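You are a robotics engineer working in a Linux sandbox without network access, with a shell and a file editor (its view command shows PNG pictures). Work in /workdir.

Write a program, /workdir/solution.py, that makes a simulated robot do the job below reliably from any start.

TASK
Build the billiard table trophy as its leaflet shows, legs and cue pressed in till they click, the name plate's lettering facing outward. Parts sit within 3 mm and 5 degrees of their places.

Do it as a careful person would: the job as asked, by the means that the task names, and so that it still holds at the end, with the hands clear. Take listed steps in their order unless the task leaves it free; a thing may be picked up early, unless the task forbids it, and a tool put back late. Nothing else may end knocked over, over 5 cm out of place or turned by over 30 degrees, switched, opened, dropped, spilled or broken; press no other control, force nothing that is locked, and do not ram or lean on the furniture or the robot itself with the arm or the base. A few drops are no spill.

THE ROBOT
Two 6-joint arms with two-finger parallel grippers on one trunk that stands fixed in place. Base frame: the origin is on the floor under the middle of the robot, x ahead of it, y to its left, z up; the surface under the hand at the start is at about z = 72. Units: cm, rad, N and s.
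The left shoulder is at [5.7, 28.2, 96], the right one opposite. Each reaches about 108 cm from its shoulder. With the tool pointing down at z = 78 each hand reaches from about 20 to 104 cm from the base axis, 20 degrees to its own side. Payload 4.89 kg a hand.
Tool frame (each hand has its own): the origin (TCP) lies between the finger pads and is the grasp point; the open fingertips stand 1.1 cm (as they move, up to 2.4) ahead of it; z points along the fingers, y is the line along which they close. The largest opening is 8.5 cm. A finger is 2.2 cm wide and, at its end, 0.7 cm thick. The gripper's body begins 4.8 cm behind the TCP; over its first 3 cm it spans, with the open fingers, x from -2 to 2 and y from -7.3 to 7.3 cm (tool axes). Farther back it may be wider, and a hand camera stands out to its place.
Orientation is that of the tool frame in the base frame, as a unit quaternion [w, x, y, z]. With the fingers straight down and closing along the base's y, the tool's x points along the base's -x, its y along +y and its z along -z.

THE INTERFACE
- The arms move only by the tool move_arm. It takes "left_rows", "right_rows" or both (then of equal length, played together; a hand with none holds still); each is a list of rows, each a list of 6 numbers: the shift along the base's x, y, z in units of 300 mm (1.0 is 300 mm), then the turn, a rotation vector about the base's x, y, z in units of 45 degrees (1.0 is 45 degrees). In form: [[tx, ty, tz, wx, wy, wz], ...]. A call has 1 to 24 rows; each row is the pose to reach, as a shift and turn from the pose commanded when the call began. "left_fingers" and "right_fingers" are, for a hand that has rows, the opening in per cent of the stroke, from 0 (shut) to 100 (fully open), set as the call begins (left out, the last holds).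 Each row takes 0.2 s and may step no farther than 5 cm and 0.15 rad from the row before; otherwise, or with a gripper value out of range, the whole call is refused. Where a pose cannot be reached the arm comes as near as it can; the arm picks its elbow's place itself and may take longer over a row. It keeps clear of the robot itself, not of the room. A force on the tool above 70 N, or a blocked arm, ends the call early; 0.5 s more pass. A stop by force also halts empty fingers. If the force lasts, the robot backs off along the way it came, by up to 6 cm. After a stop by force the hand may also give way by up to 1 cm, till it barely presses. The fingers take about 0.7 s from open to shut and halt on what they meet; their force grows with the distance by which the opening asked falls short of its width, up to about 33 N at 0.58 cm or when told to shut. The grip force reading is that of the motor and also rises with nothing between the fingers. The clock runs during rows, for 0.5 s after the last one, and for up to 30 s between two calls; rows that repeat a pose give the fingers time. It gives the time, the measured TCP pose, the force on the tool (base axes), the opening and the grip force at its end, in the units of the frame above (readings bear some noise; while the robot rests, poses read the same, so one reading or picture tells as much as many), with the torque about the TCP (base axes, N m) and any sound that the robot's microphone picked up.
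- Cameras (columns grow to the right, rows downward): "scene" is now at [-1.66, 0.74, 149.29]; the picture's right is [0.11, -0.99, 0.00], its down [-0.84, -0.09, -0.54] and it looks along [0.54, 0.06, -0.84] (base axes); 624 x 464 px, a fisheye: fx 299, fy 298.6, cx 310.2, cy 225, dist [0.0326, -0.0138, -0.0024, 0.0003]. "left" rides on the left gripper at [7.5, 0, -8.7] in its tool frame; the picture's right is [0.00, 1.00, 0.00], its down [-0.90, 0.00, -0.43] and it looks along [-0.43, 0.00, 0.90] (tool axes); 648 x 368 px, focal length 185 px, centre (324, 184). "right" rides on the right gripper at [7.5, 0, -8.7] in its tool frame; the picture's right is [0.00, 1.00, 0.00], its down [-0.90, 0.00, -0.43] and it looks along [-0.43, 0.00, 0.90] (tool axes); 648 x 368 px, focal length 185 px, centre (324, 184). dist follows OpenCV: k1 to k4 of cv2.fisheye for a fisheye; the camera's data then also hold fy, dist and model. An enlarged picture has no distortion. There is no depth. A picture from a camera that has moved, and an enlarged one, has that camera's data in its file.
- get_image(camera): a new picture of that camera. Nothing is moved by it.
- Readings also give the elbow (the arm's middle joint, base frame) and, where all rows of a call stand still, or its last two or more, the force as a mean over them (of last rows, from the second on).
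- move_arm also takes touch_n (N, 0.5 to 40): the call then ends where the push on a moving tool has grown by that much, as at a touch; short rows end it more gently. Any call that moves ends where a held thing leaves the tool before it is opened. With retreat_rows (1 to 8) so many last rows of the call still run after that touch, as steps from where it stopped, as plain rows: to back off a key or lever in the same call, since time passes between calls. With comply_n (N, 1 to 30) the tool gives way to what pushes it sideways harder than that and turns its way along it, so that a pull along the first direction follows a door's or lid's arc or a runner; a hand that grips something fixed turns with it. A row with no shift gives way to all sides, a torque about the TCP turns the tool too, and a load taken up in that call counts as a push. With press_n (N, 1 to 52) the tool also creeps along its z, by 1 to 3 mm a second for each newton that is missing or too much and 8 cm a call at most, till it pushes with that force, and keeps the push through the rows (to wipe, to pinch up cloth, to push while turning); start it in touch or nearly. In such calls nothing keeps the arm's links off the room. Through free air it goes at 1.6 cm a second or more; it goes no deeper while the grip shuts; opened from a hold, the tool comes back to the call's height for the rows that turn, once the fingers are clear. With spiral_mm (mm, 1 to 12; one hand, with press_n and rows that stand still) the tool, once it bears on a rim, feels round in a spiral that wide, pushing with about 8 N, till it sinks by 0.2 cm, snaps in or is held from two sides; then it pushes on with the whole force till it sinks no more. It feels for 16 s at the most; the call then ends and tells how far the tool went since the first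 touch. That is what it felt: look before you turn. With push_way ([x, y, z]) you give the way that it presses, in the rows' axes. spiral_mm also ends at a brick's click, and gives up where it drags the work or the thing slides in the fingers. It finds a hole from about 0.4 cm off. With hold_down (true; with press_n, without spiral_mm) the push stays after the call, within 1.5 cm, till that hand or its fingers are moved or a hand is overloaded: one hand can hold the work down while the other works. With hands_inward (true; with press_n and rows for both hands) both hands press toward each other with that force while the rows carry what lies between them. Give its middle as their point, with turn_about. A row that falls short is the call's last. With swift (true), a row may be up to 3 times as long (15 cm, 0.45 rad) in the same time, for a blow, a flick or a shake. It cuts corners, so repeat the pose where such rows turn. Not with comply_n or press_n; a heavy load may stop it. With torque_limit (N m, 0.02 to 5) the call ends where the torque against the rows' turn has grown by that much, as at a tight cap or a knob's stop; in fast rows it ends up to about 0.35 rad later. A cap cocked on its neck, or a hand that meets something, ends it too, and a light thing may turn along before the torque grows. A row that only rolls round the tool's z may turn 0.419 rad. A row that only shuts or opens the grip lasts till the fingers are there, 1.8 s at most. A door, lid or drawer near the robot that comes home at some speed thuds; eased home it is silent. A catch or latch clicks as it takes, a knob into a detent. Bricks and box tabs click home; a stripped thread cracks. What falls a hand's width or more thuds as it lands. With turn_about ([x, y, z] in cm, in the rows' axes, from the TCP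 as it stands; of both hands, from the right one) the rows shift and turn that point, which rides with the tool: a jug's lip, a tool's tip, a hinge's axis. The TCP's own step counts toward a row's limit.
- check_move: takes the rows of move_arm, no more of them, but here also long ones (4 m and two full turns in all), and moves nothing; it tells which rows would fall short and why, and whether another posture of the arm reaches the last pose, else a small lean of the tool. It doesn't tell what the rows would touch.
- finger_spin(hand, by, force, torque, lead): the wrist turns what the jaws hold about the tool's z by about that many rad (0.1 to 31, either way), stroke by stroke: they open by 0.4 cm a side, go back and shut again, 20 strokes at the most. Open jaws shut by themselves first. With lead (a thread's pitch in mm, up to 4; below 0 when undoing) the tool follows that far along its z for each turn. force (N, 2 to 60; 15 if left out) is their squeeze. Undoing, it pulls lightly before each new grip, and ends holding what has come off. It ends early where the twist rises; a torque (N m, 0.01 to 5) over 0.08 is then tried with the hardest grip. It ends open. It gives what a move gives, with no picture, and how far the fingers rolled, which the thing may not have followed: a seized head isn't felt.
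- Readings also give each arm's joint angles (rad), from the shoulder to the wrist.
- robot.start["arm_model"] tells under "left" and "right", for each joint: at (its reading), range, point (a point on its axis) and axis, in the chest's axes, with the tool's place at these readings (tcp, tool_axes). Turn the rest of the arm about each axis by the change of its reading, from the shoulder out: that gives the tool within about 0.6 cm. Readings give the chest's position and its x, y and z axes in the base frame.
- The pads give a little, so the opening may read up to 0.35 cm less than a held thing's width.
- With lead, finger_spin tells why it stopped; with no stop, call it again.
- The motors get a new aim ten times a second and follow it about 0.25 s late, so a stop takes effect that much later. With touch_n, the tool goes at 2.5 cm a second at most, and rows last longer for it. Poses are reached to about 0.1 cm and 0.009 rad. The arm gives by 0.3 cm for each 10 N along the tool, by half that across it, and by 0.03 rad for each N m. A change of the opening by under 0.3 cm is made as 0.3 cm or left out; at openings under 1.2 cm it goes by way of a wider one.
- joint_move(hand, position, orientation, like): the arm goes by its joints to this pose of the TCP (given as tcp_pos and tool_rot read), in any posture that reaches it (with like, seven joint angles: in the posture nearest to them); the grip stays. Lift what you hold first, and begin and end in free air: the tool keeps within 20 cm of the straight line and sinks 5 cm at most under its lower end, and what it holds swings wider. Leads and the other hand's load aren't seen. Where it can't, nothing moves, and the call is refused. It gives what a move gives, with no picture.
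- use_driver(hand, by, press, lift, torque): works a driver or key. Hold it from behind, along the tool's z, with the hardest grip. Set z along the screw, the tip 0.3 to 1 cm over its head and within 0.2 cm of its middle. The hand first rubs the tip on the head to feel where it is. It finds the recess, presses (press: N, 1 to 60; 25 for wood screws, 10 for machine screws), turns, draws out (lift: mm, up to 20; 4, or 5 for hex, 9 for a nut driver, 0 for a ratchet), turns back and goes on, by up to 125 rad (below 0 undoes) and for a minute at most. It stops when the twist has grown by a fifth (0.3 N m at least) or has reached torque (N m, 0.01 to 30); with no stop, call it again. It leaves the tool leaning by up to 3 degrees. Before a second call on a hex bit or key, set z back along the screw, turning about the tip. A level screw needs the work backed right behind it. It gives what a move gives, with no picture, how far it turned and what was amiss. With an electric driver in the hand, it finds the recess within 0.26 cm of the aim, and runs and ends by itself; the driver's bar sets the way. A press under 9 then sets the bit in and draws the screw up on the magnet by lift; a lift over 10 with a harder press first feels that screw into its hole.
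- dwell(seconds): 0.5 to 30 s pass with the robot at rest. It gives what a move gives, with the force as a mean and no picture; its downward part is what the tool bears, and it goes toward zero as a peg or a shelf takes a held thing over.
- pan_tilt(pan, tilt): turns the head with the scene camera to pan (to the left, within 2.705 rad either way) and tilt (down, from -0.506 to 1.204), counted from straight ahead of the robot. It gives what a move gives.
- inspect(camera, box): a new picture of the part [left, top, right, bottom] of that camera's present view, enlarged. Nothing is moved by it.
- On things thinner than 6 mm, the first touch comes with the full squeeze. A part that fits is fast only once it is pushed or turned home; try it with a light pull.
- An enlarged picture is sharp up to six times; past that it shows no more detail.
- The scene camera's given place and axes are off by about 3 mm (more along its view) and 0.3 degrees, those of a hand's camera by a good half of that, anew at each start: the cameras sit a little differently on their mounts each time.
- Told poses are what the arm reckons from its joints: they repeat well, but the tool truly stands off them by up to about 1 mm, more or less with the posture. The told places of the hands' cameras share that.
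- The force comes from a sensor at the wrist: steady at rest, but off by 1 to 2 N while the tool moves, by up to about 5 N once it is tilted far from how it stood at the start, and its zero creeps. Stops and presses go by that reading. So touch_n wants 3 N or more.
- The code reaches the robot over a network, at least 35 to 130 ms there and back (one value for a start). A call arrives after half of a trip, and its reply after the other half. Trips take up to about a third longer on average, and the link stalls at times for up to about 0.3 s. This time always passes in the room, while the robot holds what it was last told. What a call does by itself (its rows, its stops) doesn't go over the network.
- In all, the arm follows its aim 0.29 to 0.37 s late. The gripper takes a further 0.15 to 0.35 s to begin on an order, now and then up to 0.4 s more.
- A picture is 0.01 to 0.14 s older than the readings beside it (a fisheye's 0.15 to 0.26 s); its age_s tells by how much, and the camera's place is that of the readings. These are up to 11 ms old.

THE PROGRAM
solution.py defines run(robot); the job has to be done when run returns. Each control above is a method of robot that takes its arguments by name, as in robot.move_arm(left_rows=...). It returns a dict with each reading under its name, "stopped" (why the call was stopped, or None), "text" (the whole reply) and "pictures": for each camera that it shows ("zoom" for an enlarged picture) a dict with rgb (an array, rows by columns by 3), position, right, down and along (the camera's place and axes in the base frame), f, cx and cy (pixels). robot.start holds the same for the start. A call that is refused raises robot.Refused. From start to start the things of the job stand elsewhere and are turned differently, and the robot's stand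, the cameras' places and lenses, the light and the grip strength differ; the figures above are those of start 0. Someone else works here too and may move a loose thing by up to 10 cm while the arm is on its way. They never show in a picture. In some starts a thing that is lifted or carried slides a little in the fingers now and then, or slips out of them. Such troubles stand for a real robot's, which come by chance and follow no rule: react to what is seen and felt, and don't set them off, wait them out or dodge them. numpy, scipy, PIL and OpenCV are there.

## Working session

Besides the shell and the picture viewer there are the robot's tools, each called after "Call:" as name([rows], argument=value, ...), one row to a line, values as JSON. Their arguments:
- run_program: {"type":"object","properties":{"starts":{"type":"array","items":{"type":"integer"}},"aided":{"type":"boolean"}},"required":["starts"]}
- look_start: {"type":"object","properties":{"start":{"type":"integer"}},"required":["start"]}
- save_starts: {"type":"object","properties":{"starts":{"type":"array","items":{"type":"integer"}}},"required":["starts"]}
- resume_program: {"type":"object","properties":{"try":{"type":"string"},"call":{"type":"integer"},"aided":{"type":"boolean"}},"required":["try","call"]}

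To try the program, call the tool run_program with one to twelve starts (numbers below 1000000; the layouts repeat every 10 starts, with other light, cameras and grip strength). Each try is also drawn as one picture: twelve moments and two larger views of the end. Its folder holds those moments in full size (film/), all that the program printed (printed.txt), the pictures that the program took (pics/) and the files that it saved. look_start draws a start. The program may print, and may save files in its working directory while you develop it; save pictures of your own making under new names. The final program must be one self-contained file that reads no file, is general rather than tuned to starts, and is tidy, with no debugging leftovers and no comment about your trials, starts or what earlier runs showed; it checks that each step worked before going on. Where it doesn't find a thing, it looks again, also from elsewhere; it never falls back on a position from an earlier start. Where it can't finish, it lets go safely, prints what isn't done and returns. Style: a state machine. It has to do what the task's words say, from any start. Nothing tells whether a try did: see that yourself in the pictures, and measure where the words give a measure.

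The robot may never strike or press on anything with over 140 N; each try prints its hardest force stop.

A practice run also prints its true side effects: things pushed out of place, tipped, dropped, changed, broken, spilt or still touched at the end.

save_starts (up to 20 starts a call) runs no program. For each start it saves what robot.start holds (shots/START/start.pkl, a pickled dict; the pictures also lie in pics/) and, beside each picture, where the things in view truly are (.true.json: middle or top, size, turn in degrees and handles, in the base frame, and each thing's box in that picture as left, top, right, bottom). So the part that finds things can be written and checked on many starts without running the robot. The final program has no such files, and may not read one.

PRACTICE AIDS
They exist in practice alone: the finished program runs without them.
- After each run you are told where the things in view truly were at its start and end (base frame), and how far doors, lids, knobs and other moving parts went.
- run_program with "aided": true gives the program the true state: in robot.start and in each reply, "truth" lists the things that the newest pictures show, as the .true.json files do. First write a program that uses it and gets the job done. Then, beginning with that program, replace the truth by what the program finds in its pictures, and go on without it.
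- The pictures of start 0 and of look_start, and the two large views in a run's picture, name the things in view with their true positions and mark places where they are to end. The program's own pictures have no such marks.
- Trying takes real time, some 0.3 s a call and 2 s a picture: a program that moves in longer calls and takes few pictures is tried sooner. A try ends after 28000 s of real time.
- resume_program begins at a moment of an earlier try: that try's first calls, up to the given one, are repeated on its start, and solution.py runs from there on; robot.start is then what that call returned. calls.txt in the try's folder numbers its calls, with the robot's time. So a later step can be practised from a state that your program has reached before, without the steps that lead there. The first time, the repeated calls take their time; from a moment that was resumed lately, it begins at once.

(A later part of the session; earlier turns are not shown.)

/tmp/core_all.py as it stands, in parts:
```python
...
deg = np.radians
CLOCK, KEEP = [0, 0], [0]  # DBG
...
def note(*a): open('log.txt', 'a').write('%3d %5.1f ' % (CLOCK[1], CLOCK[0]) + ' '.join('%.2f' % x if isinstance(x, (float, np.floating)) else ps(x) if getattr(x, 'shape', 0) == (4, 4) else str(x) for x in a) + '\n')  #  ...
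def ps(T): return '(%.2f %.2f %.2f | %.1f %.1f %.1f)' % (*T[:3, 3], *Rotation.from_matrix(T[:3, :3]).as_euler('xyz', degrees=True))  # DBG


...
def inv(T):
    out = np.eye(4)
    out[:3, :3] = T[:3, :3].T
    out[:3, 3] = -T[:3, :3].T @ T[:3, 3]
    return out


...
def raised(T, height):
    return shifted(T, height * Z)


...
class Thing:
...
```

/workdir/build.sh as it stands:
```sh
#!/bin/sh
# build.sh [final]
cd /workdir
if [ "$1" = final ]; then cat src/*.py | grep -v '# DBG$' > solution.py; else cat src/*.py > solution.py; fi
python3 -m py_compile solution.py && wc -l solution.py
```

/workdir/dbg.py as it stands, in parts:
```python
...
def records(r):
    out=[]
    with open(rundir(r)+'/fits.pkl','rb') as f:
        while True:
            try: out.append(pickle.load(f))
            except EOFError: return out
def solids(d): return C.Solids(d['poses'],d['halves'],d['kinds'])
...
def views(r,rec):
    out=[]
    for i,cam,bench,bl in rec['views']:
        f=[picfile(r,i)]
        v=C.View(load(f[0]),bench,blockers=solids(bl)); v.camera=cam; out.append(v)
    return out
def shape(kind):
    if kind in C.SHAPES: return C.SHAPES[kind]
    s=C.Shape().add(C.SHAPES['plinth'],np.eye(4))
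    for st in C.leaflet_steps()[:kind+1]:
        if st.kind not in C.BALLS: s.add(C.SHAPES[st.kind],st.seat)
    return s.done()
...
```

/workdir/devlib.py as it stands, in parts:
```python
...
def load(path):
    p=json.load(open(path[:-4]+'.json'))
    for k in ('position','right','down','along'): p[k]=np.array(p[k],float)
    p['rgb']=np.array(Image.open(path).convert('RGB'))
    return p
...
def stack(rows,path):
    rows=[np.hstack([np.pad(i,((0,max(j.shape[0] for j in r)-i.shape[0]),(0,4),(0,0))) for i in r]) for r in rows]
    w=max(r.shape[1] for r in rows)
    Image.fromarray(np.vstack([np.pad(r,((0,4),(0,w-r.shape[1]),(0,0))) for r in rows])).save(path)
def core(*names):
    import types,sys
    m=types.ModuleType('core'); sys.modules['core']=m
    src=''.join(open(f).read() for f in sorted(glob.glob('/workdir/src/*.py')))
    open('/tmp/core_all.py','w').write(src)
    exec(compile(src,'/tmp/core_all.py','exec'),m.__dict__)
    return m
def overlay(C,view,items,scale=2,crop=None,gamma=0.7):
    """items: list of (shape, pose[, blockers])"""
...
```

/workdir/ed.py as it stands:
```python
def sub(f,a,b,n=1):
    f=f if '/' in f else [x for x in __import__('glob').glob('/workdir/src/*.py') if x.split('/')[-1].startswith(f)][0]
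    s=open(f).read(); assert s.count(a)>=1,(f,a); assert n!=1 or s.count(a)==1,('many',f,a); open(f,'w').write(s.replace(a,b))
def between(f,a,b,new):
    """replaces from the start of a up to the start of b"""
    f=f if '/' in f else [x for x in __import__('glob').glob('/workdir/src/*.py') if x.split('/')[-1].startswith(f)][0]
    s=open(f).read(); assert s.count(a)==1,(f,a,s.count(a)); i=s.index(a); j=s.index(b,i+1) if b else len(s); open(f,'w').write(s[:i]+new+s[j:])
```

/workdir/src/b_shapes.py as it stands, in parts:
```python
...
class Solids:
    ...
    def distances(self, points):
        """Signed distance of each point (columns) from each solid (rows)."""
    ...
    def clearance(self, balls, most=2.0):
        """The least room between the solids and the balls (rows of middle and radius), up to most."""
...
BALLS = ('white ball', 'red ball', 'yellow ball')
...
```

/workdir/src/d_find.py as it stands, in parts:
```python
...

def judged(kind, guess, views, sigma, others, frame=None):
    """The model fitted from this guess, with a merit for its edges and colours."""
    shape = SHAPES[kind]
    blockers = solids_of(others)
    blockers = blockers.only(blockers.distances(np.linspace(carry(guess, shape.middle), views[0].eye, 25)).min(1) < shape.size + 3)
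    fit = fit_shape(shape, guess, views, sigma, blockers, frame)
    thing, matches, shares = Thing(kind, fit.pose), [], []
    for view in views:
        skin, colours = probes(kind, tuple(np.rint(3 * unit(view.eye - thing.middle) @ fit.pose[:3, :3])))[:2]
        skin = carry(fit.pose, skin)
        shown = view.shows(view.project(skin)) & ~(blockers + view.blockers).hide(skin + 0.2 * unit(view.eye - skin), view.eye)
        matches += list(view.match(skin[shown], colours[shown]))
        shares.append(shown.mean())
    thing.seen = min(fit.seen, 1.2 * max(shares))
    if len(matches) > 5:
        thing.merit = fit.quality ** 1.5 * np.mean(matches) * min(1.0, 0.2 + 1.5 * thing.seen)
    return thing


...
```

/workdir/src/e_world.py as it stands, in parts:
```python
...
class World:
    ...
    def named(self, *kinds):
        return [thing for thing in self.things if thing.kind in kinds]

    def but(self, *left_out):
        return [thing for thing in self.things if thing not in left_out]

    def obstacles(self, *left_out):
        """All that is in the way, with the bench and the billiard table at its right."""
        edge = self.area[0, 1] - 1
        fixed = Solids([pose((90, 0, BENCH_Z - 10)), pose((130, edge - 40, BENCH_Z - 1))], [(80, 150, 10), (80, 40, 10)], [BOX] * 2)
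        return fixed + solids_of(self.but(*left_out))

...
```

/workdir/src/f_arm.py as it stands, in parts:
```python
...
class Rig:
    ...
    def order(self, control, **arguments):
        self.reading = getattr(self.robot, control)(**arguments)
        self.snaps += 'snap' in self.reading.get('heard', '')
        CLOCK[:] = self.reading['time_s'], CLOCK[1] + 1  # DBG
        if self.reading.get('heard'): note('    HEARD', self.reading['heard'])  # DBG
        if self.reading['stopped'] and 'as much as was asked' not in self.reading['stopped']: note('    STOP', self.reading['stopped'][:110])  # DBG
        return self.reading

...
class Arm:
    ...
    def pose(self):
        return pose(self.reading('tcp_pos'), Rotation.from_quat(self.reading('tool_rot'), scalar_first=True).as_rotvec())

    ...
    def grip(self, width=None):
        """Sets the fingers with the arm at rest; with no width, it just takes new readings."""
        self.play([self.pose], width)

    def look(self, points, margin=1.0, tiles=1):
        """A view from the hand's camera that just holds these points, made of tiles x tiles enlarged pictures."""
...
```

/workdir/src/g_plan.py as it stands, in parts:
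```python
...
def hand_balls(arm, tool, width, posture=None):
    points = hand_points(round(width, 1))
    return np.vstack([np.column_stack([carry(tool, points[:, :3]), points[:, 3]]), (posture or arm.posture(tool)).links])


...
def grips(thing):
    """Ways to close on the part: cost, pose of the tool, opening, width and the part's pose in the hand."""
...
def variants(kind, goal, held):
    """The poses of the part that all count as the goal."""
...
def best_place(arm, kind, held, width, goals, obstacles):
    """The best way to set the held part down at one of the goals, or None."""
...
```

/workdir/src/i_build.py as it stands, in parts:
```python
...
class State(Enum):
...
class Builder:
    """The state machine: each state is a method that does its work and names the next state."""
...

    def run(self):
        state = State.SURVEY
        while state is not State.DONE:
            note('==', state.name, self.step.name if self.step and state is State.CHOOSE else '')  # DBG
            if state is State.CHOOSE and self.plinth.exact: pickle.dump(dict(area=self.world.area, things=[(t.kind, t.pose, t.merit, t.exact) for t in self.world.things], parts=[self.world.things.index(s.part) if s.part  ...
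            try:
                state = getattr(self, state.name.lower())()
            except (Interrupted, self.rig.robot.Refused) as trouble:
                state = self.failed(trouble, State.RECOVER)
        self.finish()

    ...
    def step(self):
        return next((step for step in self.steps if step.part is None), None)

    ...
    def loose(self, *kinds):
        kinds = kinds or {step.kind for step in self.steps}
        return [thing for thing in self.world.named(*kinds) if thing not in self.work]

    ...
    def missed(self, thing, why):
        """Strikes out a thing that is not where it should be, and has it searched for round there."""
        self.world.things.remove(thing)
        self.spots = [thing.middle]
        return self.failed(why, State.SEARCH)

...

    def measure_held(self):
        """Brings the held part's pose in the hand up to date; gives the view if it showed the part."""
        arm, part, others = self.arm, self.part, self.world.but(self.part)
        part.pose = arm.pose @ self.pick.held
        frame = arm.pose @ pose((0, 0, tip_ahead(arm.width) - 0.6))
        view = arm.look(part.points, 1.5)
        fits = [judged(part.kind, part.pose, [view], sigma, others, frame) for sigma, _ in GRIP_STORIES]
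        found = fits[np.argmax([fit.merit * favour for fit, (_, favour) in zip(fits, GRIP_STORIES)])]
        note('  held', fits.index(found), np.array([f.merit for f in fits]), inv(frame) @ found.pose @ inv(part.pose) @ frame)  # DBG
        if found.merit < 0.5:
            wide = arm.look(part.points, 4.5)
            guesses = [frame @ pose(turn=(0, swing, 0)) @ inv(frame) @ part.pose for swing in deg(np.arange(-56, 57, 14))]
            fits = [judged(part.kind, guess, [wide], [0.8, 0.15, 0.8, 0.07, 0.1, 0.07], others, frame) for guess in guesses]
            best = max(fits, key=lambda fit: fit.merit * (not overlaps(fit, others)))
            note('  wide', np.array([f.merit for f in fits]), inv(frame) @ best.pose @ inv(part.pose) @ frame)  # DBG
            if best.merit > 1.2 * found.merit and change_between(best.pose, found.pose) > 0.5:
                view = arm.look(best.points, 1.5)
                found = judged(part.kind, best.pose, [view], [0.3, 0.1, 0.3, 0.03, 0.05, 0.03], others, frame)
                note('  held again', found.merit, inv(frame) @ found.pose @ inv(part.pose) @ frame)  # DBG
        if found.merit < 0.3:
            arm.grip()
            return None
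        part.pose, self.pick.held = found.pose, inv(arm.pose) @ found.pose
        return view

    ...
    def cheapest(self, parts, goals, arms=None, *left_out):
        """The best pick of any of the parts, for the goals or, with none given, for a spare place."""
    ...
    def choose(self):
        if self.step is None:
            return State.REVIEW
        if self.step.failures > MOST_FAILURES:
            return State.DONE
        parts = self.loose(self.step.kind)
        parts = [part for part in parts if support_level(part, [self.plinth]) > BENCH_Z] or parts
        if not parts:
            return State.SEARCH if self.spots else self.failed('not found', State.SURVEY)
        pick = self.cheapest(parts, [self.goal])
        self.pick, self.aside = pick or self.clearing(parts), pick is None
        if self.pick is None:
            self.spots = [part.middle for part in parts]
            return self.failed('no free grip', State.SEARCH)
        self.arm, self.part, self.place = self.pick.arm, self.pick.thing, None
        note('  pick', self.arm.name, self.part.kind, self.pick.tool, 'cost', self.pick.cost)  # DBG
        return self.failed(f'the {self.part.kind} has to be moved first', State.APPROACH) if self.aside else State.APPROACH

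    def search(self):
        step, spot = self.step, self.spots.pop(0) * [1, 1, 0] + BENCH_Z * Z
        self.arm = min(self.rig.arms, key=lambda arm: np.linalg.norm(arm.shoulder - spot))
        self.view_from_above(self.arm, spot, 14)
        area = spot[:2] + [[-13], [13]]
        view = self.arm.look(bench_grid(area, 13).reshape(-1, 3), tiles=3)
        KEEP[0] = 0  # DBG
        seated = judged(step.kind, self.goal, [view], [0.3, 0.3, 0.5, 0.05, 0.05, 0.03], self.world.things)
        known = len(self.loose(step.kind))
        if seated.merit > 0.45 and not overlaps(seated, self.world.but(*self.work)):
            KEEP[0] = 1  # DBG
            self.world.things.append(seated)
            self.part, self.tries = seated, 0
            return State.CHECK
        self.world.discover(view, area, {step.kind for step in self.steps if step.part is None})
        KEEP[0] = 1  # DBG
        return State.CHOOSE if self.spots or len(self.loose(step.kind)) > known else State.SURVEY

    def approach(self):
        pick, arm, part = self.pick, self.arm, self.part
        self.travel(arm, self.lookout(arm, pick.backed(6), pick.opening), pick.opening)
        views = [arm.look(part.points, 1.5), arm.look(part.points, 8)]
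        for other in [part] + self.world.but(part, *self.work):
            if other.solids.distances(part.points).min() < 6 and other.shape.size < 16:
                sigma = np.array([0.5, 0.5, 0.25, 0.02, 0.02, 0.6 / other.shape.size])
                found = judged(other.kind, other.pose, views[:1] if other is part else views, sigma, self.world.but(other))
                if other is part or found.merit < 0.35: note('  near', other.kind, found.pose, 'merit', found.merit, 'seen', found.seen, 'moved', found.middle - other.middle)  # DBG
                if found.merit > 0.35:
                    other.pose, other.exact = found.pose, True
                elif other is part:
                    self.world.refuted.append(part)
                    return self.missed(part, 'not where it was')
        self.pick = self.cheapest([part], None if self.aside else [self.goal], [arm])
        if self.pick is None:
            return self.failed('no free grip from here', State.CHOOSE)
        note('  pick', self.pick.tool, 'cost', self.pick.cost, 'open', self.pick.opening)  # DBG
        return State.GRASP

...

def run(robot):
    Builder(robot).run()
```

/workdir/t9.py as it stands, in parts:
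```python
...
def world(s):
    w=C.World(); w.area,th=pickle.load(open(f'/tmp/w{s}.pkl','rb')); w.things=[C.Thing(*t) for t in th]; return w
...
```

```bash
cd /workdir; grep -v 'doubt\|==\|push\|down\|  pick\|place (' runs/012*/log.txt | cut -c1-130 | awk '$1>60' | grep -v 'work q 0.[89]\|aligned' | head -120
```

```text
 62 128.3   insert 4.00 left 0.10 [ 0.01 -0.02  0.1 ] [-2.7, -1.8, 0.0]
 63 128.3   held 0 [0.65 0.64 0.65] (-0.02 -0.00 -0.03 | -0.0 0.2 0.0)
 64 128.3   gauged [-0.06 -0.    0.14]
 69 134.1   placed (-0.00 -0.07 0.15 | -0.3 0.1 -0.0) merit 0.81 [-0.07  0.    0.15]
 76 147.9     HEARD snap
 81 152.4   placed (0.00 -0.07 0.09 | -0.3 0.0 -0.0) merit 0.72 [-0.07 -0.    0.09]
 85 160.9   near leg (59.03 12.87 73.08 | 0.0 89.0 -173.7) merit 0.82 seen 1.00 moved [ 0.07 -0.06  0.  ]
 93 172.8   held 0 [0.73 0.73 0.73] (0.01 0.02 -0.01 | -0.2 -0.1 0.2)
 96 180.8   held 0 [0.78 0.78 0.78] (0.00 0.02 -0.01 | 0.1 0.0 -0.1)
101 186.8   insert 4.00 left 1.09 [0.   0.03 1.09] [-3.4, -1.5, -1.4]
102 188.9   insert 9.00 left 0.16 [ 0.01 -0.02  0.16] [-4.0, 1.4, 5.3]
103 188.9   held 0 [0.64 0.64 0.64] (0.03 -0.00 -0.00 | -0.2 0.5 0.2)
104 188.9   gauged [-0.01  0.01  0.11]
109 195.2   placed (-0.04 -0.08 0.19 | -0.0 -0.1 0.0) merit 0.92 [-0.08  0.04  0.19]
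113 205.0     HEARD snap
118 209.5   placed (-0.03 -0.06 0.10 | -0.2 0.1 -0.0) merit 0.80 [-0.06  0.03  0.1 ]
121 214.7   near leg (54.09 3.84 73.08 | 0.1 89.5 44.7) merit 0.84 seen 1.00 moved [ 0.04  0.   -0.01]
130 228.2   held 0 [0.87 0.87 0.87] (0.05 0.00 0.00 | -2.0 0.0 2.5)
133 234.9   held 0 [0.77 0.78 0.77] (0.05 0.02 0.02 | 0.1 -0.3 -0.1)
137 240.9   insert 4.00 left 0.14 [-0.01 -0.03  0.14] [-2.7, -2.2, -0.2]
138 240.9   held 0 [0.69 0.69 0.71] (0.05 0.03 -0.04 | 0.2 -0.2 -0.2)
139 240.9   gauged [-0.04 -0.02  0.14]
144 246.8   placed (0.01 -0.05 0.15 | -0.3 -0.0 -0.0) merit 0.77 [-0.05 -0.01  0.15]
151 261.0     HEARD snap
156 265.7   placed (-0.03 -0.07 0.12 | -0.3 0.1 -0.0) merit 0.69 [-0.07  0.03  0.12]
160 273.1   near leg (92.55 0.57 73.06 | 0.1 89.1 -172.8) merit 0.77 seen 1.00 moved [-0.1  -0.09 -0.02]
166 283.2   held 0 [0.85 0.85 0.86] (0.05 0.02 0.02 | -2.2 0.2 2.6)
169 291.6   held 0 [0.81 0.81 0.81] (-0.05 0.04 -0.06 | 0.1 -0.3 -0.1)
176 300.1   insert 4.00 left 1.08 [0.05 0.05 1.08] [-2.3, -1.6, -1.5]
177 302.1   insert 9.00 left 0.15 [ 0.01 -0.01  0.15] [-4.1, -1.0, 6.2]
178 302.1   held 0 [0.64 0.63 0.63] (0.05 0.01 -0.04 | 0.2 0.0 -0.3)
179 302.1   gauged [-0.07  0.01  0.14]
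184 308.5   placed (-0.02 -0.07 0.16 | -0.2 0.1 -0.0) merit 0.83 [-0.07  0.02  0.16]
191 322.0     HEARD snap
196 326.5   placed (-0.03 -0.07 0.10 | -0.3 0.1 -0.0) merit 0.76 [-0.07  0.03  0.1 ]
200 336.6   near beam (64.07 -19.25 72.12 | 0.2 -0.5 105.4) merit 0.87 seen 1.00 moved [0.05 0.06 0.11]
210 355.0   held 0 [0.83 0.83 0.81] (0.01 0.05 -0.02 | -0.0 0.5 0.3)
212 359.8   held 0 [0.9  0.9  0.89] (0.02 -0.02 0.06 | -0.2 0.3 -0.1)
217 366.8   insert 4.00 left 0.07 [0.08 0.01 0.07 0.06 0.01 0.06] [0.4, 0.0, 0.9]
218 366.8   held 0 [0.88 0.88 0.88] (-0.01 0.03 -0.00 | 0.2 0.2 -0.0)
219 366.8   gauged [0.05 0.02 0.07 0.02 0.02 0.02]
224 373.1   placed (-0.01 0.04 0.07 | -0.0 -0.3 0.1) merit 0.83 [0.03 0.01 0.03 0.05 0.01 0.11]
227 376.5   near beam (45.32 -8.21 72.09 | -0.1 -0.4 -117.6) merit 0.95 seen 1.00 moved [0.1  0.1  0.05]
237 394.8   held 0 [0.89 0.89 0.89] (0.08 -0.08 0.00 | -0.2 0.7 0.1)
240 403.8   held 0 [0.87 0.88 0.87] (-0.08 0.13 0.01 | -0.1 0.2 -0.1)
247 412.2   insert 4.00 left 0.78 [-0.06  0.01  0.69 -0.02  0.01  0.78] [0.5, 0.1, -0.2]
248 413.9   insert 9.00 left -0.01 [-0.05  0.02 -0.01 -0.01  0.02 -0.05] [-0.5, 0.1, 3.2]
249 413.9   held 0 [0.9  0.88 0.87] (0.03 -0.01 -0.01 | 0.0 0.1 0.1)
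250 413.9   gauged [-0.05  0.01  0.03  0.01  0.01 -0.03]
255 420.3   placed (-0.01 -0.01 0.04 | 0.2 -0.3 -0.3) merit 0.77 [ 0.02  0.01  0.01 -0.04  0.01  0.07]
258 423.8   near end slate (83.56 -5.48 72.08 | 0.6 -0.2 176.8) merit 0.95 seen 1.00 moved [-0.08  0.06  0.15]
266 436.2   held 0 [0.75 0.75 0.75] (-0.01 0.05 0.04 | 0.2 -0.0 0.2)
268 441.4   held 0 [0.95 0.94 0.94] (0.13 -0.01 0.00 | -0.2 0.1 -0.1)
275 452.1   insert 4.00 left 0.01 [-0.06  0.04 -0.03 -0.06 -0.    0.01] [0.0, -0.2, 1.2]
276 452.1   held 0 [0.89 0.88 0.89] (-0.03 0.00 0.02 | 0.2 0.0 0.1)
277 452.1   gauged [-0.03  0.06 -0.02 -0.03  0.02  0.04]
282 457.9   placed (0.04 0.03 0.02 | 0.8 -0.1 0.2) merit 0.86 [-0.04  0.05 -0.04 -0.04  0.02  0.09]
282 457.9 !! the red ball has to be moved first
287 471.3   near red ball (86.01 11.44 73.87 | 0.0 0.0 0.9) merit 0.90 seen 1.00 moved [-0.34 -0.22  0.01]
309 499.0   found red ball (74.43 26.20 74.52 | -0.1 0.2 -90.1) 0.52
320 507.4    
320 507.4 !! the white ball has to be moved first
323 516.4   near white ball (90.40 13.72 74.00 | -0.0 0.0 0.8) merit 0.82 seen 1.00 moved [0.02 0.01 0.05]
323 516.4   near holder (73.35 26.17 71.90 | -3.0 0.2 -90.8) merit 0.00 seen 0.06 moved [ 0.03 -0.06 -0.  ]
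343 544.3   found white ball (74.40 31.41 74.60 | -0.1 0.2 -90.1) 0.89
354 552.9    
357 560.3   near end slate (85.36 12.53 71.99 | -0.7 0.0 -91.2) merit 0.88 seen 1.00 moved [0.01 0.02 0.04]
366 573.9   held 0 [0.96 0.96 0.96] (0.02 0.00 0.05 | -0.2 -0.3 -0.1)
368 577.8   held 0 [0.95 0.95 0.95] (-0.03 -0.00 -0.03 | 0.2 0.1 0.0)
372 585.1   insert 4.00 left -0.00 [ 0.01 -0.06 -0.    0.01 -0.01 -0.09] [0.1, 0.5, -0.6]
373 585.1   held 0 [0.89 0.89 0.89] (0.02 0.00 -0.03 | -0.2 -0.2 0.0)
374 585.1   gauged [-0.02 -0.04  0.02 -0.02 -0.01 -0.03]
379 591.7   placed (0.02 -0.03 -0.03 | -0.7 0.4 0.2) merit 0.93 [-0.02 -0.03  0.01 -0.02  0.   -0.1 ]
382 594.5   near middle slate (85.03 4.72 71.99 | 0.6 -0.2 90.0) merit 0.95 seen 1.00 moved [-0.03  0.02  0.04]
391 608.1   held 0 [0.97 0.97 0.97] (-0.01 0.00 0.04 | -0.2 -0.0 0.2)
393 612.4   held 0 [0.88 0.88 0.88] (-0.04 0.00 -0.04 | -0.0 0.0 0.0)
400 620.9   insert 4.00 left 0.02 [ 0.1  -0.09  0.42  0.1  -0.    0.39] [-0.1, -0.3, 0.1]
401 620.9   held 0 [0.96 0.96 0.96] (0.06 0.01 0.02 | 0.2 -0.2 -0.2)
402 620.9   gauged [ 0.08 -0.04  0.45  0.08  0.02  0.37]
407 626.6   placed (0.04 -0.00 -0.01 | -0.0 -0.2 -0.3) merit 0.82 [-0.   -0.01 -0.01 -0.   -0.06 -0.01]
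411 637.2   near short rail (85.15 -26.72 72.18 | 0.2 -1.7 -63.8) merit 0.67 seen 1.00 moved [ 0.04 -0.02  0.18]
420 649.9   held 0 [0.63 0.64 0.65] (-0.00 0.02 0.03 | -0.2 -0.7 -0.0)
420 649.9   route 3 top 87.59 lack 0.71 (70.73 12.69 87.59 | -179.8 1.1 179.9)
423 657.6   held 0 [0.79 0.79 0.79] (0.15 0.02 0.05 | -0.2 -0.3 0.3)
430 667.2   insert 4.00 left 0.14 [0.01 0.   0.13 0.01 0.01 0.14] [0.1, 0.0, 1.8]
431 667.2   held 0 [0.8  0.79 0.79] (-0.02 -0.03 0.04 | 0.0 0.2 -0.0)
432 667.2   gauged [ 0.01 -0.01  0.09  0.01 -0.01  0.12]
437 673.6   placed (0.01 -0.01 0.08 | -0.3 -0.9 0.1) merit 0.81 [-0.01  0.02  0.01 -0.01  0.    0.15]
441 680.5   near short rail (84.32 -16.67 72.21 | 0.2 0.8 158.9) merit 0.76 seen 1.00 moved [ 0.   -0.    0.18]
450 693.5   held 0 [0.7  0.7  0.71] (0.00 -0.02 0.07 | -0.0 0.1 0.1)
453 700.7   held 0 [0.77 0.77 0.77] (0.09 0.09 0.04 | 0.2 0.1 -0.0)
458 708.3   insert 4.00 left 0.17 [ 0.04  0.01  0.15  0.04 -0.03  0.17] [0.0, 0.3, 0.4]
459 709.6   insert 9.00 left 0.11 [0.01 0.02 0.11 0.01 0.05 0.03] [2.2, -0.1, 7.4]
460 709.6   held 0 [0.77 0.77 0.76] (0.01 -0.02 -0.01 | -0.1 -0.0 0.0)
461 709.6   gauged [0.02 0.01 0.11 0.02 0.04 0.05]
466 716.0   placed (0.02 0.01 0.03 | -0.3 0.4 -0.0) merit 0.74 [ 0.02  0.01  0.06  0.02  0.01 -0.  ]
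469 719.9   near long rail (71.57 -19.69 72.14 | 0.5 0.7 86.6) merit 0.85 seen 1.00 moved [0.01 0.02 0.13]
478 732.5   held 0 [0.84 0.84 0.84] (0.02 0.09 0.01 | -0.0 -0.1 0.1)
480 737.5   held 0 [0.83 0.83 0.83] (0.00 -0.03 0.05 | -0.0 -0.0 -0.1)
484 743.4   insert 4.00 left 0.10 [-0.05  0.05  0.1  -0.05  0.05  0.01] [0.3, 0.5, 0.5]
485 743.4   held 0 [0.82 0.82 0.82] (-0.02 -0.01 0.01 | 0.1 -0.2 0.0)
486 743.4   gauged [-0.04  0.06  0.09 -0.04  0.06  0.06]
491 749.9   placed (0.05 0.07 0.04 | 0.5 0.3 -0.0) merit 0.87 [-0.06  0.06  0.09 -0.06  0.06 -0.  ]
495 757.4   near long rail (76.05 -19.42 72.11 | 0.1 -0.9 89.9) merit 0.84 seen 1.00 moved [-0.02  0.04  0.06]
504 770.1   held 0 [0.84 0.84 0.85] (-0.02 -0.07 0.02 | -0.3 -0.2 0.4)
507 778.7   held 0 [0.79 0.8  0.79] (-0.10 0.11 0.00 | -0.0 -0.2 -0.1)
514 788.0   insert 4.00 left 0.16 [0.   0.   0.07 0.02 0.   0.16] [0.0, 0.2, 0.5]
515 789.1   insert 9.00 left 0.15 [ 0.06  0.01  0.08 -0.01  0.01  0.15] [-1.0, -0.8, 8.1]
516 789.1   held 0 [0.81 0.82 0.84] (0.01 0.03 0.05 | -0.2 0.0 -0.1)
517 789.1   gauged [ 0.01 -0.01  0.04 -0.03 -0.01  0.12]
522 796.0   placed (0.04 0.01 0.07 | 0.2 -0.4 -0.1) merit 0.82 [ 0.02 -0.04  0.01  0.   -0.04  0.14]
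526 809.0   near white ball (74.39 31.39 74.64 | -0.1 0.2 -90.7) merit 0.91 seen 1.00 moved [-0.01 -0.02  0.04]
533 822.2   held 0 [0.73 0.75 0.75] (0.03 0.06 -0.02 | -0.0 0.0 -0.0)
536 829.0   held 0 [0.48 0.48 0.48] (-0.08 -0.04 -0.02 | -0.0 -0.0 0.0)
537 829.0   wide [0.51 0.44 0.43 0.46 0.52 0.44 0.49 0.46 0.54] (-0.14 -0.04 0.02 | 0.0 56.0 0.0)
542 835.7   insert 4.00 left 0.03 [0.02 0.09 0.58] [0.1, 0.0, -0.5]
543 835.7   held 0 [0.31 0.31 0.31] (-0.01 -0.01 0.08 | 0.0 0.0 0.0)
544 835.7   wide [0.18 0.11 0.16 0.16 0.18 0.19 0.15 0.17 0.19] (0.83 -0.01 -0.93 | -0.0 14.0 0.0)
545 835.7   gauged [0.03 0.1  0.51]
550 842.0   work q 0.78 moved (0.02 -0.02 0.02 | 0.0 -0.4 -0.0)
```

View /workdir/runs/012_start3/film.png

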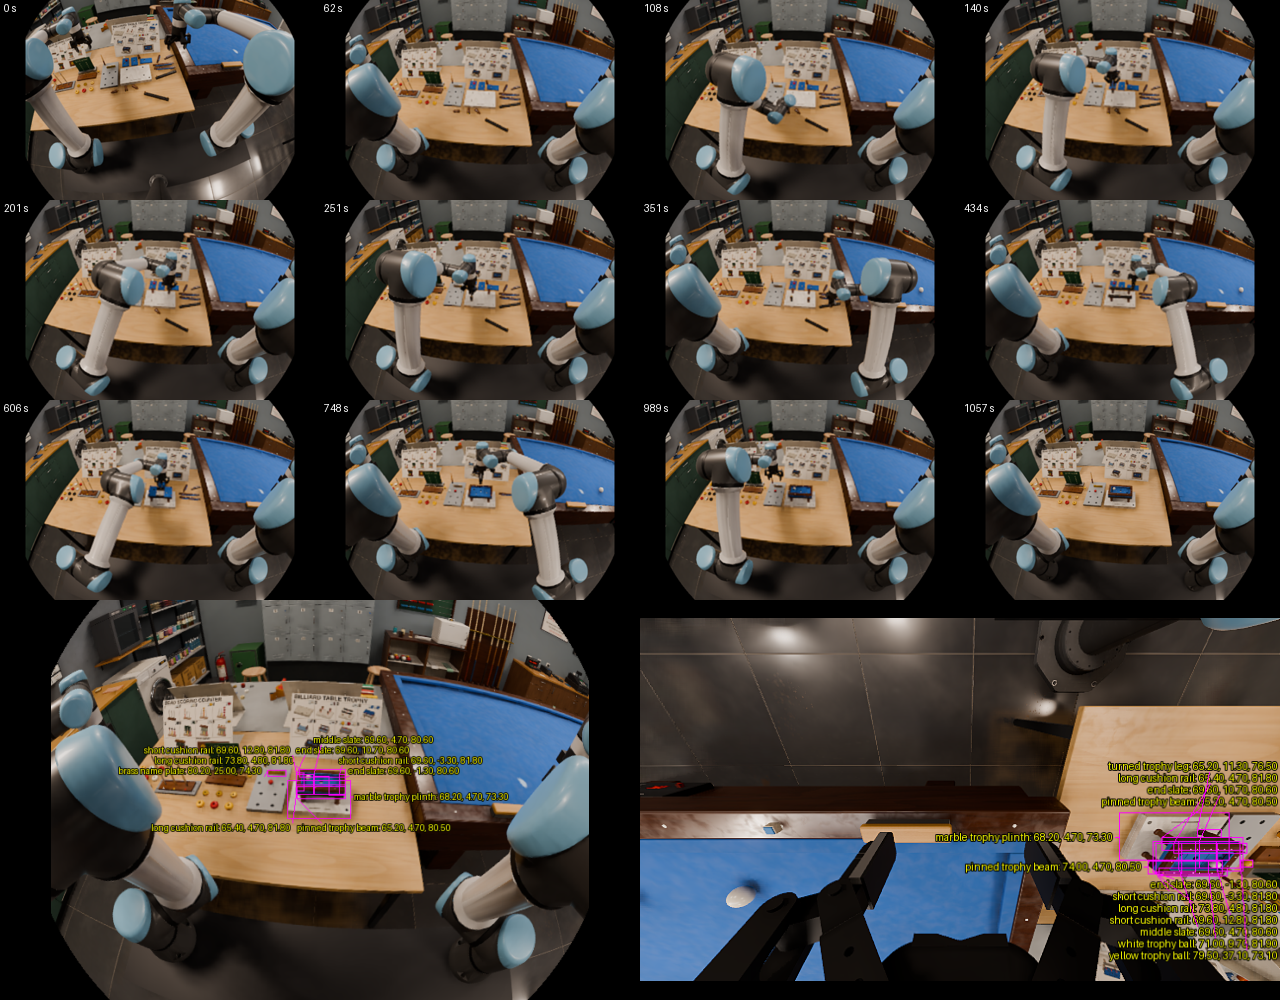

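```bash
cd /workdir; grep -v 'doubt\|push\|down\|place (' runs/012*/log.txt | cut -c1-130 | awk '$1>=545 && $1<600'; ls runs/012*/state*; cat >> dbg.py <<'E'
E
cat > st.py <<'E'
"""offline Builder from a dumped state"""
import pickle,glob,types
from devlib import *
C=core()
def builder(run,call):
    d=glob.glob(f'/workdir/runs/{run}*')[0]
    S=pickle.load(open(f'{d}/state{call}.pkl','rb'))
    robot=types.SimpleNamespace(start=pickle.load(open(sorted(glob.glob('/workdir/shots/*/start.pkl'))[0],'rb')))
    B=C.Builder(robot)
    B.world.area=S['area']; B.world.things=[C.Thing(k,p,m,1.0,e) for k,p,m,e in S['things']]
    for s,i in zip(B.steps,S['parts']): s.part=None if i is None else B.world.things[i]
    return B
E
grep -n "def core" -A12 devlib.py
```

```text
545 835.7   work q 0.83 moved (-0.00 -0.01 -0.02 | 0.0 0.1 0.0)
545 835.7   gauged [0.03 0.1  0.51]
545 835.7 == RELEASE 
547 840.3 == CHECK 
550 842.0   work q 0.78 moved (0.02 -0.02 0.02 | 0.0 -0.4 -0.0)
550 842.0   placed (0.00 -0.03 -0.04 | -0.0 0.0 0.0) merit 0.80 [-0.03 -0.   -0.04]
550 842.0 == CHOOSE red ball
550 842.0 !! no free grip
550 842.0 == SEARCH 
560 846.8 == SURVEY 
571 855.2    
571 855.2 == CHOOSE red ball
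571 855.2 !! no free grip
571 855.2 == SEARCH 
581 864.7 == SURVEY 
592 873.2    
592 873.2 == CHOOSE red ball
592 873.2 !! no free grip
592 873.2 == SEARCH 
runs/012_start3/state118.pkl
runs/012_start3/state156.pkl
runs/012_start3/state196.pkl
runs/012_start3/state224.pkl
runs/012_start3/state255.pkl
runs/012_start3/state28.pkl
runs/012_start3/state282.pkl
runs/012_start3/state320.pkl
runs/012_start3/state354.pkl
runs/012_start3/state379.pkl
runs/012_start3/state407.pkl
runs/012_start3/state42.pkl
runs/012_start3/state437.pkl
runs/012_start3/state466.pkl
runs/012_start3/state491.pkl
runs/012_start3/state522.pkl
runs/012_start3/state550.pkl
runs/012_start3/state571.pkl
runs/012_start3/state592.pkl
runs/012_start3/state613.pkl
runs/012_start3/state634.pkl
runs/012_start3/state655.pkl
runs/012_start3/state676.pkl
runs/012_start3/state697.pkl
runs/012_start3/state718.pkl
runs/012_start3/state739.pkl
runs/012_start3/state760.pkl
runs/012_start3/state781.pkl
runs/012_start3/state802.pkl
runs/012_start3/state81.pkl
45:def core(*names):
46-    import types,sys
47-    m=types.ModuleType('core'); sys.modules['core']=m
48-    src=''.join(open(f).read() for f in sorted(glob.glob('/workdir/src/*.py')))
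49-    open('/tmp/core_all.py','w').write(src)
50-    exec(compile(src,'/tmp/core_all.py','exec'),m.__dict__)
51-    return m
52-def overlay(C,view,items,scale=2,crop=None,gamma=0.7):
53-    """items: list of (shape, pose[, blockers])"""
54-    im=(255*(np.clip(view.image,0,255)/255.)**gamma).astype(np.uint8)
55-    im=cv2.resize(im,None,fx=scale,fy=scale,interpolation=cv2.INTER_CUBIC); allp=[]
56-    for it in items:
57-        p=C.EdgeSearch.gather(it[0],it[1],view,it[2] if len(it)>2 else C.Solids(),np.eye(4))
```

```bash
cd /workdir; python3 - <<'E'
from st import *
B=builder('012',550)
for t in B.loose(): print(t.kind,C.ps(t.pose),t.exact)
print(C.ps(B.world.named('holder')[0].pose))
part=B.loose('red ball')[0]; obs=B.world.obstacles(part)
arm=B.rig.arms[0]
best=[]
for cost,tool,opening,width,held in C.grips(part):
    room=obs.clearance(C.hand_balls(arm,tool,opening),0.5)
    best.append((room,cost,tool,opening,width,held))
best.sort(key=lambda b:-b[0])
for room,cost,tool,opening,width,held in best[:3]+sorted(best,key=lambda b:b[1])[:6]:
    p=C.best_place(arm,'red ball',held,width,[B.goal],obs)
    print('%.2f %.2f'%(room,cost),C.ps(tool),opening,p and (p.cost,p.drop))
held=best[0][5]
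for v in C.variants('red ball',B.goal,held)[::3]:
    tool=v@C.inv(held)
    print(C.ps(tool),[round(obs.clearance(C.hand_balls(arm,C.raised(tool,d),2.7)),2) for d in (.25,.4,.55,.7,1.0)])
E
```

```text
yellow ball (79.91 37.55 72.96 | -0.0 0.0 0.0) False
cue (85.31 31.51 72.82 | 0.1 0.7 -90.1) False
plate (80.12 24.95 72.36 | 0.3 0.1 -90.9) True
red ball (74.38 25.83 74.15 | -0.1 0.2 -90.0) True
(73.38 26.21 72.00 | -0.1 -0.0 -90.1)
-0.14 0.00 (74.38 25.83 76.02 | 180.0 0.0 180.0) 3.1 (np.float64(0.551961819094831), 0.25)
-0.14 0.00 (74.38 25.83 76.02 | 180.0 0.0 -0.0) 3.1 (np.float64(0.551961819094831), 0.25)
-0.14 0.00 (74.38 25.83 76.02 | -180.0 0.0 -165.0) 3.1 (np.float64(0.5519618190948307), 0.25)
-0.14 0.00 (74.38 25.83 76.02 | 180.0 0.0 180.0) 3.1 (np.float64(0.551961819094831), 0.25)
-0.14 0.00 (74.38 25.83 76.02 | 180.0 0.0 -0.0) 3.1 (np.float64(0.551961819094831), 0.25)
-0.14 0.00 (74.38 25.83 76.02 | -180.0 0.0 -165.0) 3.1 (np.float64(0.5519618190948307), 0.25)
-0.14 0.00 (74.38 25.83 76.02 | 180.0 0.0 15.0) 3.1 (np.float64(0.5519618190948307), 0.25)
-0.14 0.00 (74.38 25.83 76.02 | 180.0 0.0 165.0) 3.1 (np.float64(0.5519618190948307), 0.25)
-0.14 0.00 (74.38 25.83 76.02 | 180.0 0.0 -15.0) 3.1 (np.float64(0.551961819094831), 0.25)
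(69.59 4.74 83.83 | 180.0 0.0 89.9) [np.float64(0.42), np.float64(0.45), np.float64(0.52), np.float64(0.62), np.float64(0.87)]
(69.59 5.38 83.72 | 180.0 20.0 89.9) [np.float64(0.24), np.float64(0.39), np.float64(0.46), np.float64(0.54), np.float64(0.77)]
(69.59 4.10 83.72 | -180.0 -20.0 89.9) [np.float64(0.23), np.float64(0.38), np.float64(0.46), np.float64(0.54), np.float64(0.77)]
(69.59 4.74 83.83 | 180.0 0.0 134.9) [np.float64(0.57), np.float64(0.72), np.float64(0.87), np.float64(0.91), np.float64(0.99)]
(69.14 5.20 83.72 | 180.0 20.0 134.9) [np.float64(0.23), np.float64(0.38), np.float64(0.53), np.float64(0.68), np.float64(0.97)]
(70.05 4.29 83.72 | 180.0 -20.0 134.9) [np.float64(0.23), np.float64(0.38), np.float64(0.53), np.float64(0.68), np.float64(0.97)]
(69.59 4.74 83.83 | 180.0 0.0 179.9) [np.float64(0.57), np.float64(0.72), np.float64(0.87), np.float64(1.02), np.float64(1.32)]
(68.95 4.74 83.72 | 180.0 20.0 179.9) [np.float64(0.23), np.float64(0.38), np.float64(0.53), np.float64(0.68), np.float64(0.98)]
(70.23 4.74 83.72 | -180.0 -20.0 179.9) [np.float64(0.23), np.float64(0.38), np.float64(0.53), np.float64(0.68), np.float64(0.98)]
(69.59 4.74 83.83 | -180.0 0.0 -135.1) [np.float64(0.57), np.float64(0.72), np.float64(0.87), np.float64(0.91), np.float64(1.01)]
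(69.14 4.29 83.72 | -180.0 20.0 -135.1) [np.float64(0.23), np.float64(0.38), np.float64(0.53), np.float64(0.68), np.float64(0.97)]
(70.05 5.19 83.72 | -180.0 -20.0 -135.1) [np.float64(0.23), np.float64(0.38), np.float64(0.53), np.float64(0.68), np.float64(0.97)]
(69.59 4.74 83.83 | -180.0 0.0 -90.1) [np.float64(0.42), np.float64(0.45), np.float64(0.52), np.float64(0.62), np.float64(0.87)]
(69.59 4.10 83.72 | -180.0 20.0 -90.1) [np.float64(0.23), np.float64(0.38), np.float64(0.46), np.float64(0.54), np.float64(0.77)]
(69.59 5.38 83.72 | -180.0 -20.0 -90.1) [np.float64(0.24), np.float64(0.39), np.float64(0.46), np.float64(0.54), np.float64(0.77)]
(69.59 4.74 83.83 | 180.0 0.0 -45.1) [np.float64(0.57), np.float64(0.72), np.float64(0.87), np.float64(0.91), np.float64(0.99)]
(70.05 4.29 83.72 | 180.0 20.0 -45.1) [np.float64(0.23), np.float64(0.38), np.float64(0.53), np.float64(0.68), np.float64(0.97)]
(69.14 5.20 83.72 | 180.0 -20.0 -45.1) [np.float64(0.23), np.float64(0.38), np.float64(0.53), np.float64(0.68), np.float64(0.97)]
(69.59 4.74 83.83 | 180.0 0.0 -0.1) [np.float64(0.57), np.float64(0.72), np.float64(0.87), np.float64(1.02), np.float64(1.32)]
(70.23 4.74 83.72 | 180.0 20.0 -0.1) [np.float64(0.23), np.float64(0.38), np.float64(0.53), np.float64(0.68), np.float64(0.98)]
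(68.95 4.74 83.72 | -180.0 -20.0 -0.1) [np.float64(0.23), np.float64(0.38), np.float64(0.53), np.float64(0.68), np.float64(0.98)]
(69.59 4.74 83.83 | 180.0 0.0 44.9) [np.float64(0.57), np.float64(0.72), np.float64(0.87), np.float64(0.91), np.float64(1.01)]
(70.05 5.19 83.72 | 180.0 20.0 44.9) [np.float64(0.23), np.float64(0.38), np.float64(0.53), np.float64(0.68), np.float64(0.97)]
(69.14 4.29 83.72 | 180.0 -20.0 44.9) [np.float64(0.23), np.float64(0.38), np.float64(0.53), np.float64(0.68), np.float64(0.97)]
```

```bash
cd /workdir; python3 - <<'E'
import dbg
from dbg import *
R=records('012')
ims=[]
for call,kind,k in ((543,'white',0),(526,'red',0),(420,'short',0),(411,'short',0)):
    rec=[x for x in R if x['call']==call and str(x['kind']).startswith(kind)][0]
    v=views('012',rec)[k]; ims.append(overlay(C,v,[(shape(rec['kind']),rec['pose'],solids(rec['blockers']))],1))
stack([ims[i:i+2] for i in range(0,len(ims),2)],'/tmp/m.png')
E
```

```text
(no output)
```

View /tmp/m.png

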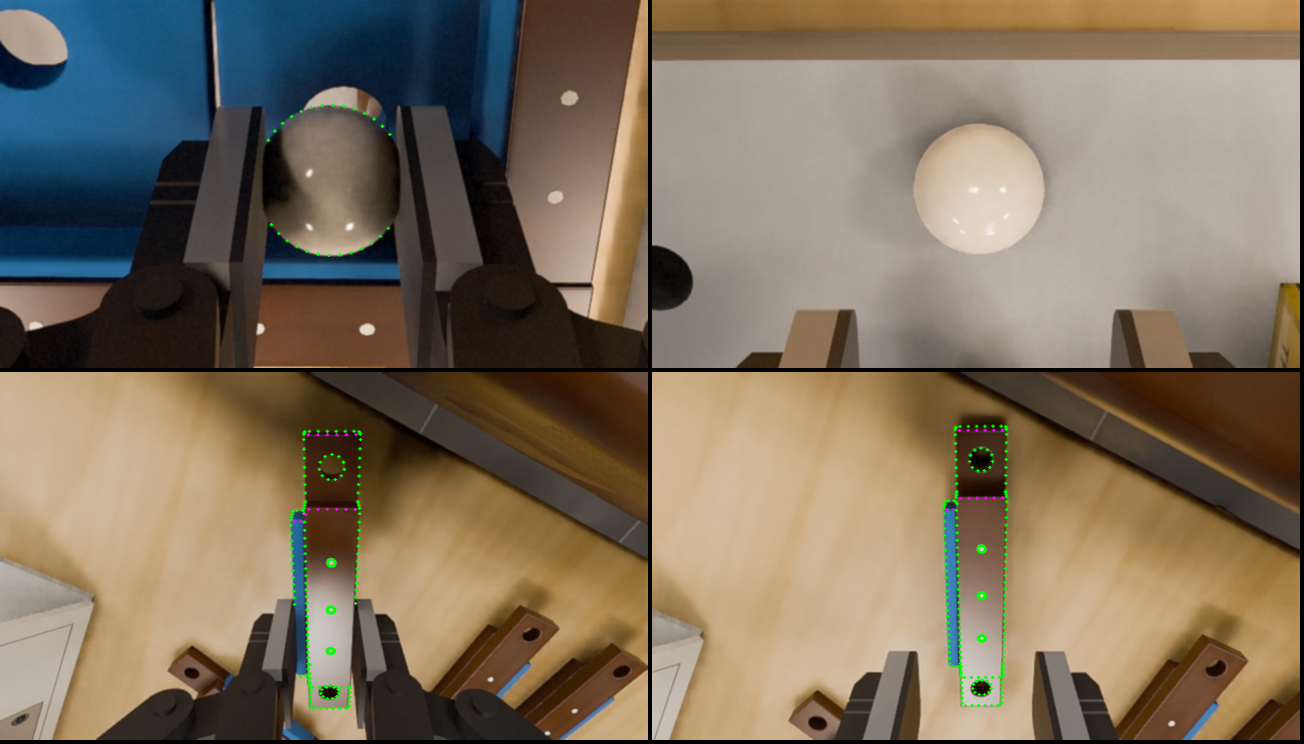

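```bash
cd /workdir; ls shots; cat > /tmp/e2.py <<'E'
from ed import *
sub('d', '''def judged(kind, guess, views, sigma, others, frame=None):
    """The model fitted from this guess, with a merit for its edges and colours."""''',
'''def judged(kind, guess, views, sigma, others, frame=None):
    """The model fitted from this guess, with a merit for its edges and colours.

    A frame is given for a held part, whose colours count less in the shade of the hand.
    """''')
sub('d', '''        thing.merit = fit.quality ** 1.5 * np.mean(matches) * min(1.0, 0.2 + 1.5 * thing.seen)''',
'''        colours = np.mean(matches) if frame is None else 0.5 + 0.5 * np.mean(matches)
        thing.merit = fit.quality ** 1.5 * colours * min(1.0, 0.2 + 1.5 * thing.seen)''')
between('i', '''        for other in [part] + self.world.but(part, *self.work):''', '''        self.pick = self.cheapest([part], None if''',
'''        if not self.measure_loose(part, views[:1]):
            self.world.refuted.append(part)
            return self.missed(part, 'not where it was')
        for other in self.world.but(part, *self.work):
            if not other.exact and other.solids.distances(part.points).min() < 6 and other.shape.size < 16:
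                self.measure_loose(other, views, tilted=False)
''')
sub('i', '''    def measure_held(self):''', '''    def measure_loose(self, thing, views, tilted=True):
        """Measures a thing from close by: as lying where it was found or, if that fits badly, as raised or tilted."""
        others, swing = self.world.but(thing), 0.6 / thing.shape.size
        found = judged(thing.kind, thing.pose, views, [0.5, 0.5, 0.06, 0.004, 0.004, swing], others)
        if tilted:
            free = judged(thing.kind, found.pose, views, [0.4, 0.4, 0.35, 0.06, 0.06, swing], others)
            note('  near', thing.kind, found.pose, 'merit', found.merit, 'moved', found.middle - thing.middle, 'free', free.merit, free.middle - found.middle)  # DBG
            found = free if free.merit > 1.1 * found.merit else found
        if found.merit > 0.35 and found.seen > 0.3:
            thing.pose, thing.exact = found.pose, True
        return found.merit > 0.35

    def measure_held(self):''')
sub('i', '''        if found.merit < 0.5:
            wide = arm.look(part.points, 4.5)
            guesses = [frame @ pose(turn=(0, swing, 0)) @ inv(frame) @ part.pose for swing in deg(np.arange(-56, 57, 14))]
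''', '''        if found.merit < 0.55:
            wide = arm.look(part.points, 4.5)
            swings = [0] if part.kind in BALLS else deg(np.arange(-56, 57, 14))
            guesses = [frame @ pose(turn=(0, swing, 0)) @ inv(frame) @ part.pose for swing in swings]
''')
sub('i', "        if found.merit < 0.3:\n            arm.grip()", "        if found.merit < 0.35:\n            arm.grip()")
sub('i', '''            self.spots = [part.middle for part in parts]
''', '''            self.spots, self.world.things = [part.middle for part in parts], self.world.but(*parts)
''')
sub('i', '''        known = len(self.loose(step.kind))
''', '''        known = len(self.world.things)
''')
sub('i', "len(self.loose(step.kind)) > known", "len(self.world.things) > known")
sub('i', '''def run(robot):
''', '''def run(robot):
    if 'arm_model' not in robot.start or robot.start['time_s'] > 1: return exec(open('/workdir/resume.py').read(), globals(), locals())  # DBG
    pickle.dump(dict(robot.start), open('start.pkl', 'wb'))  # DBG
''')
E
python3 /tmp/e2.py; cat > resume.py <<'E'
import glob,os
_run,_call=open('/workdir/resume.txt').read().split()[:2]
_d=glob.glob('/workdir/runs/%s*'%_run)[0]
_S=pickle.load(open('%s/state%s.pkl'%(_d,_call),'rb'))
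_f=_d+'/start.pkl'
if not os.path.exists(_f): _f='/workdir/shots/%s/start.pkl'%_d.split('start')[-1]
robot.start=pickle.load(open(_f,'rb'))
B=Builder(robot)
B.world.area=_S['area']
B.world.things=[]
for _k,_p,_m,_e in _S['things']: B.world.things.append(Thing(_k,_p,_m,1.0,_e))
for _s,_i in zip(B.steps,_S['parts']): _s.part=None if _i is None else B.world.things[_i]
for _a,_e in zip(B.rig.arms,_S['errors']): _a.camera_error,_a.calibrated=_e,True
B.scene_error=_S['scene']; B.arm=B.rig.arms[0]; KEEP[0]=1
B.rig.order('dwell',seconds=0.5)
B.run(State.CHOOSE)
E
python3 - <<'E'
from ed import *
sub('i', '''    def run(self):
        state = State.SURVEY
''', '''    def run(self, state=State.SURVEY):
''')
E
./build.sh; echo 012 550 > resume.txt; sed -n 548,552p runs/012*/calls.txt | cut -c1-100
```

```text
0
1
2
3
4
5
6
7
8
9
1984 solution.py
548 842.0 s move_arm
549 842.1 s inspect
550 842.2 s inspect
551 846.8 s move_arm
552 846.8 s inspect
```

Call:
resume_program(try="012_start3", call=550)

```text
start 3: the program ran to its end; ended at 1085 s after 210 calls; force stops 0; side effects: none; picture: runs/013_start3/film.png
truly, at the start (base frame, cm): marble trophy plinth middle [68.2, 4.7, 73.3], turned -90.0 degrees; pinned trophy beam middle [64.1, -19.3, 73.9], turned -75.0 degrees; end slate middle [85.3, 12.5, 72.4], turned -91.0 degrees; short cushion rail middle [84.2, -16.9, 72.7], turned 69.0 degrees; long cushion rail middle [71.4, -19.7, 72.7], turned -93.0 degrees; pinned trophy beam middle [45.4, -8.2, 73.9], turned 62.0 degrees; end slate middle [83.6, -5.5, 72.4], turned 177.0 degrees; short cushion rail middle [85.3, -26.6, 72.7], turned -154.0 degrees; long cushion rail middle [75.9, -19.5, 72.7], turned -90.0 degrees; middle slate middle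 [85.0, 4.7, 72.4], turned -90.0 degrees; white trophy ball middle [90.4, 13.7, 74.0], turned 67.0 degrees; red trophy ball middle [86.0, 11.5, 74.0], turned -140.0 degrees; yellow trophy ball middle [79.5, 37.1, 73.1], turned 178.0 degrees; brass name plate middle [80.1, 25.0, 74.3], turned -90.0 degrees; turned trophy leg middle [54.8, 21.2, 73.1], turned -180.0 degrees; turned trophy leg middle [56.3, 6.0, 73.1], turned -53.0 degrees
truly, at the end (base frame, cm): marble trophy plinth middle [68.2, 4.7, 73.3], turned -90.0 degrees; pinned trophy beam middle [74.0, 4.8, 80.5], turned -90.0 degrees; end slate middle [69.6, -1.3, 80.6], turned -90.0 degrees; short cushion rail middle [69.7, -3.3, 81.8], turned -90.0 degrees; long cushion rail middle [73.8, 4.8, 81.8], turned -90.0 degrees; pinned trophy beam middle [65.2, 4.8, 80.5], turned -90.0 degrees; end slate middle [69.6, 10.8, 80.6], turned 90.0 degrees; short cushion rail middle [69.6, 12.8, 81.8], turned 90.0 degrees; long cushion rail middle [65.4, 4.7, 81.8], turned 90.0 degrees; middle slate middle [69.7, 4.8, 80.6], turned -90.0 degrees; white trophy ball middle [71.0, 9.8, 81.9], turned -141.0 degrees; red trophy ball middle [69.7, 4.8, 81.9], turned -127.0 degrees; yellow trophy ball middle [79.5, 37.1, 73.1], turned 178.0 degrees; brass name plate middle [80.2, 25.0, 74.3], turned -90.0 degrees; turned trophy leg middle [74.0, 11.3, 76.5], turned -6.0 degrees; turned trophy leg middle [65.2, 11.3, 76.5], turned -179.0 degrees
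red ball: no free grip
red ball: sits badly
red ball: no free grip from here
red ball: no free grip
red ball: sits badly
red ball: sits badly
red ball: sits badly
red ball: sits badly
red ball: sits badly
red ball: sits badly
red ball: sits badly
red ball: no free grip from here
red ball: no free grip
Not done: red ball, yellow ball, cue, name plate
```

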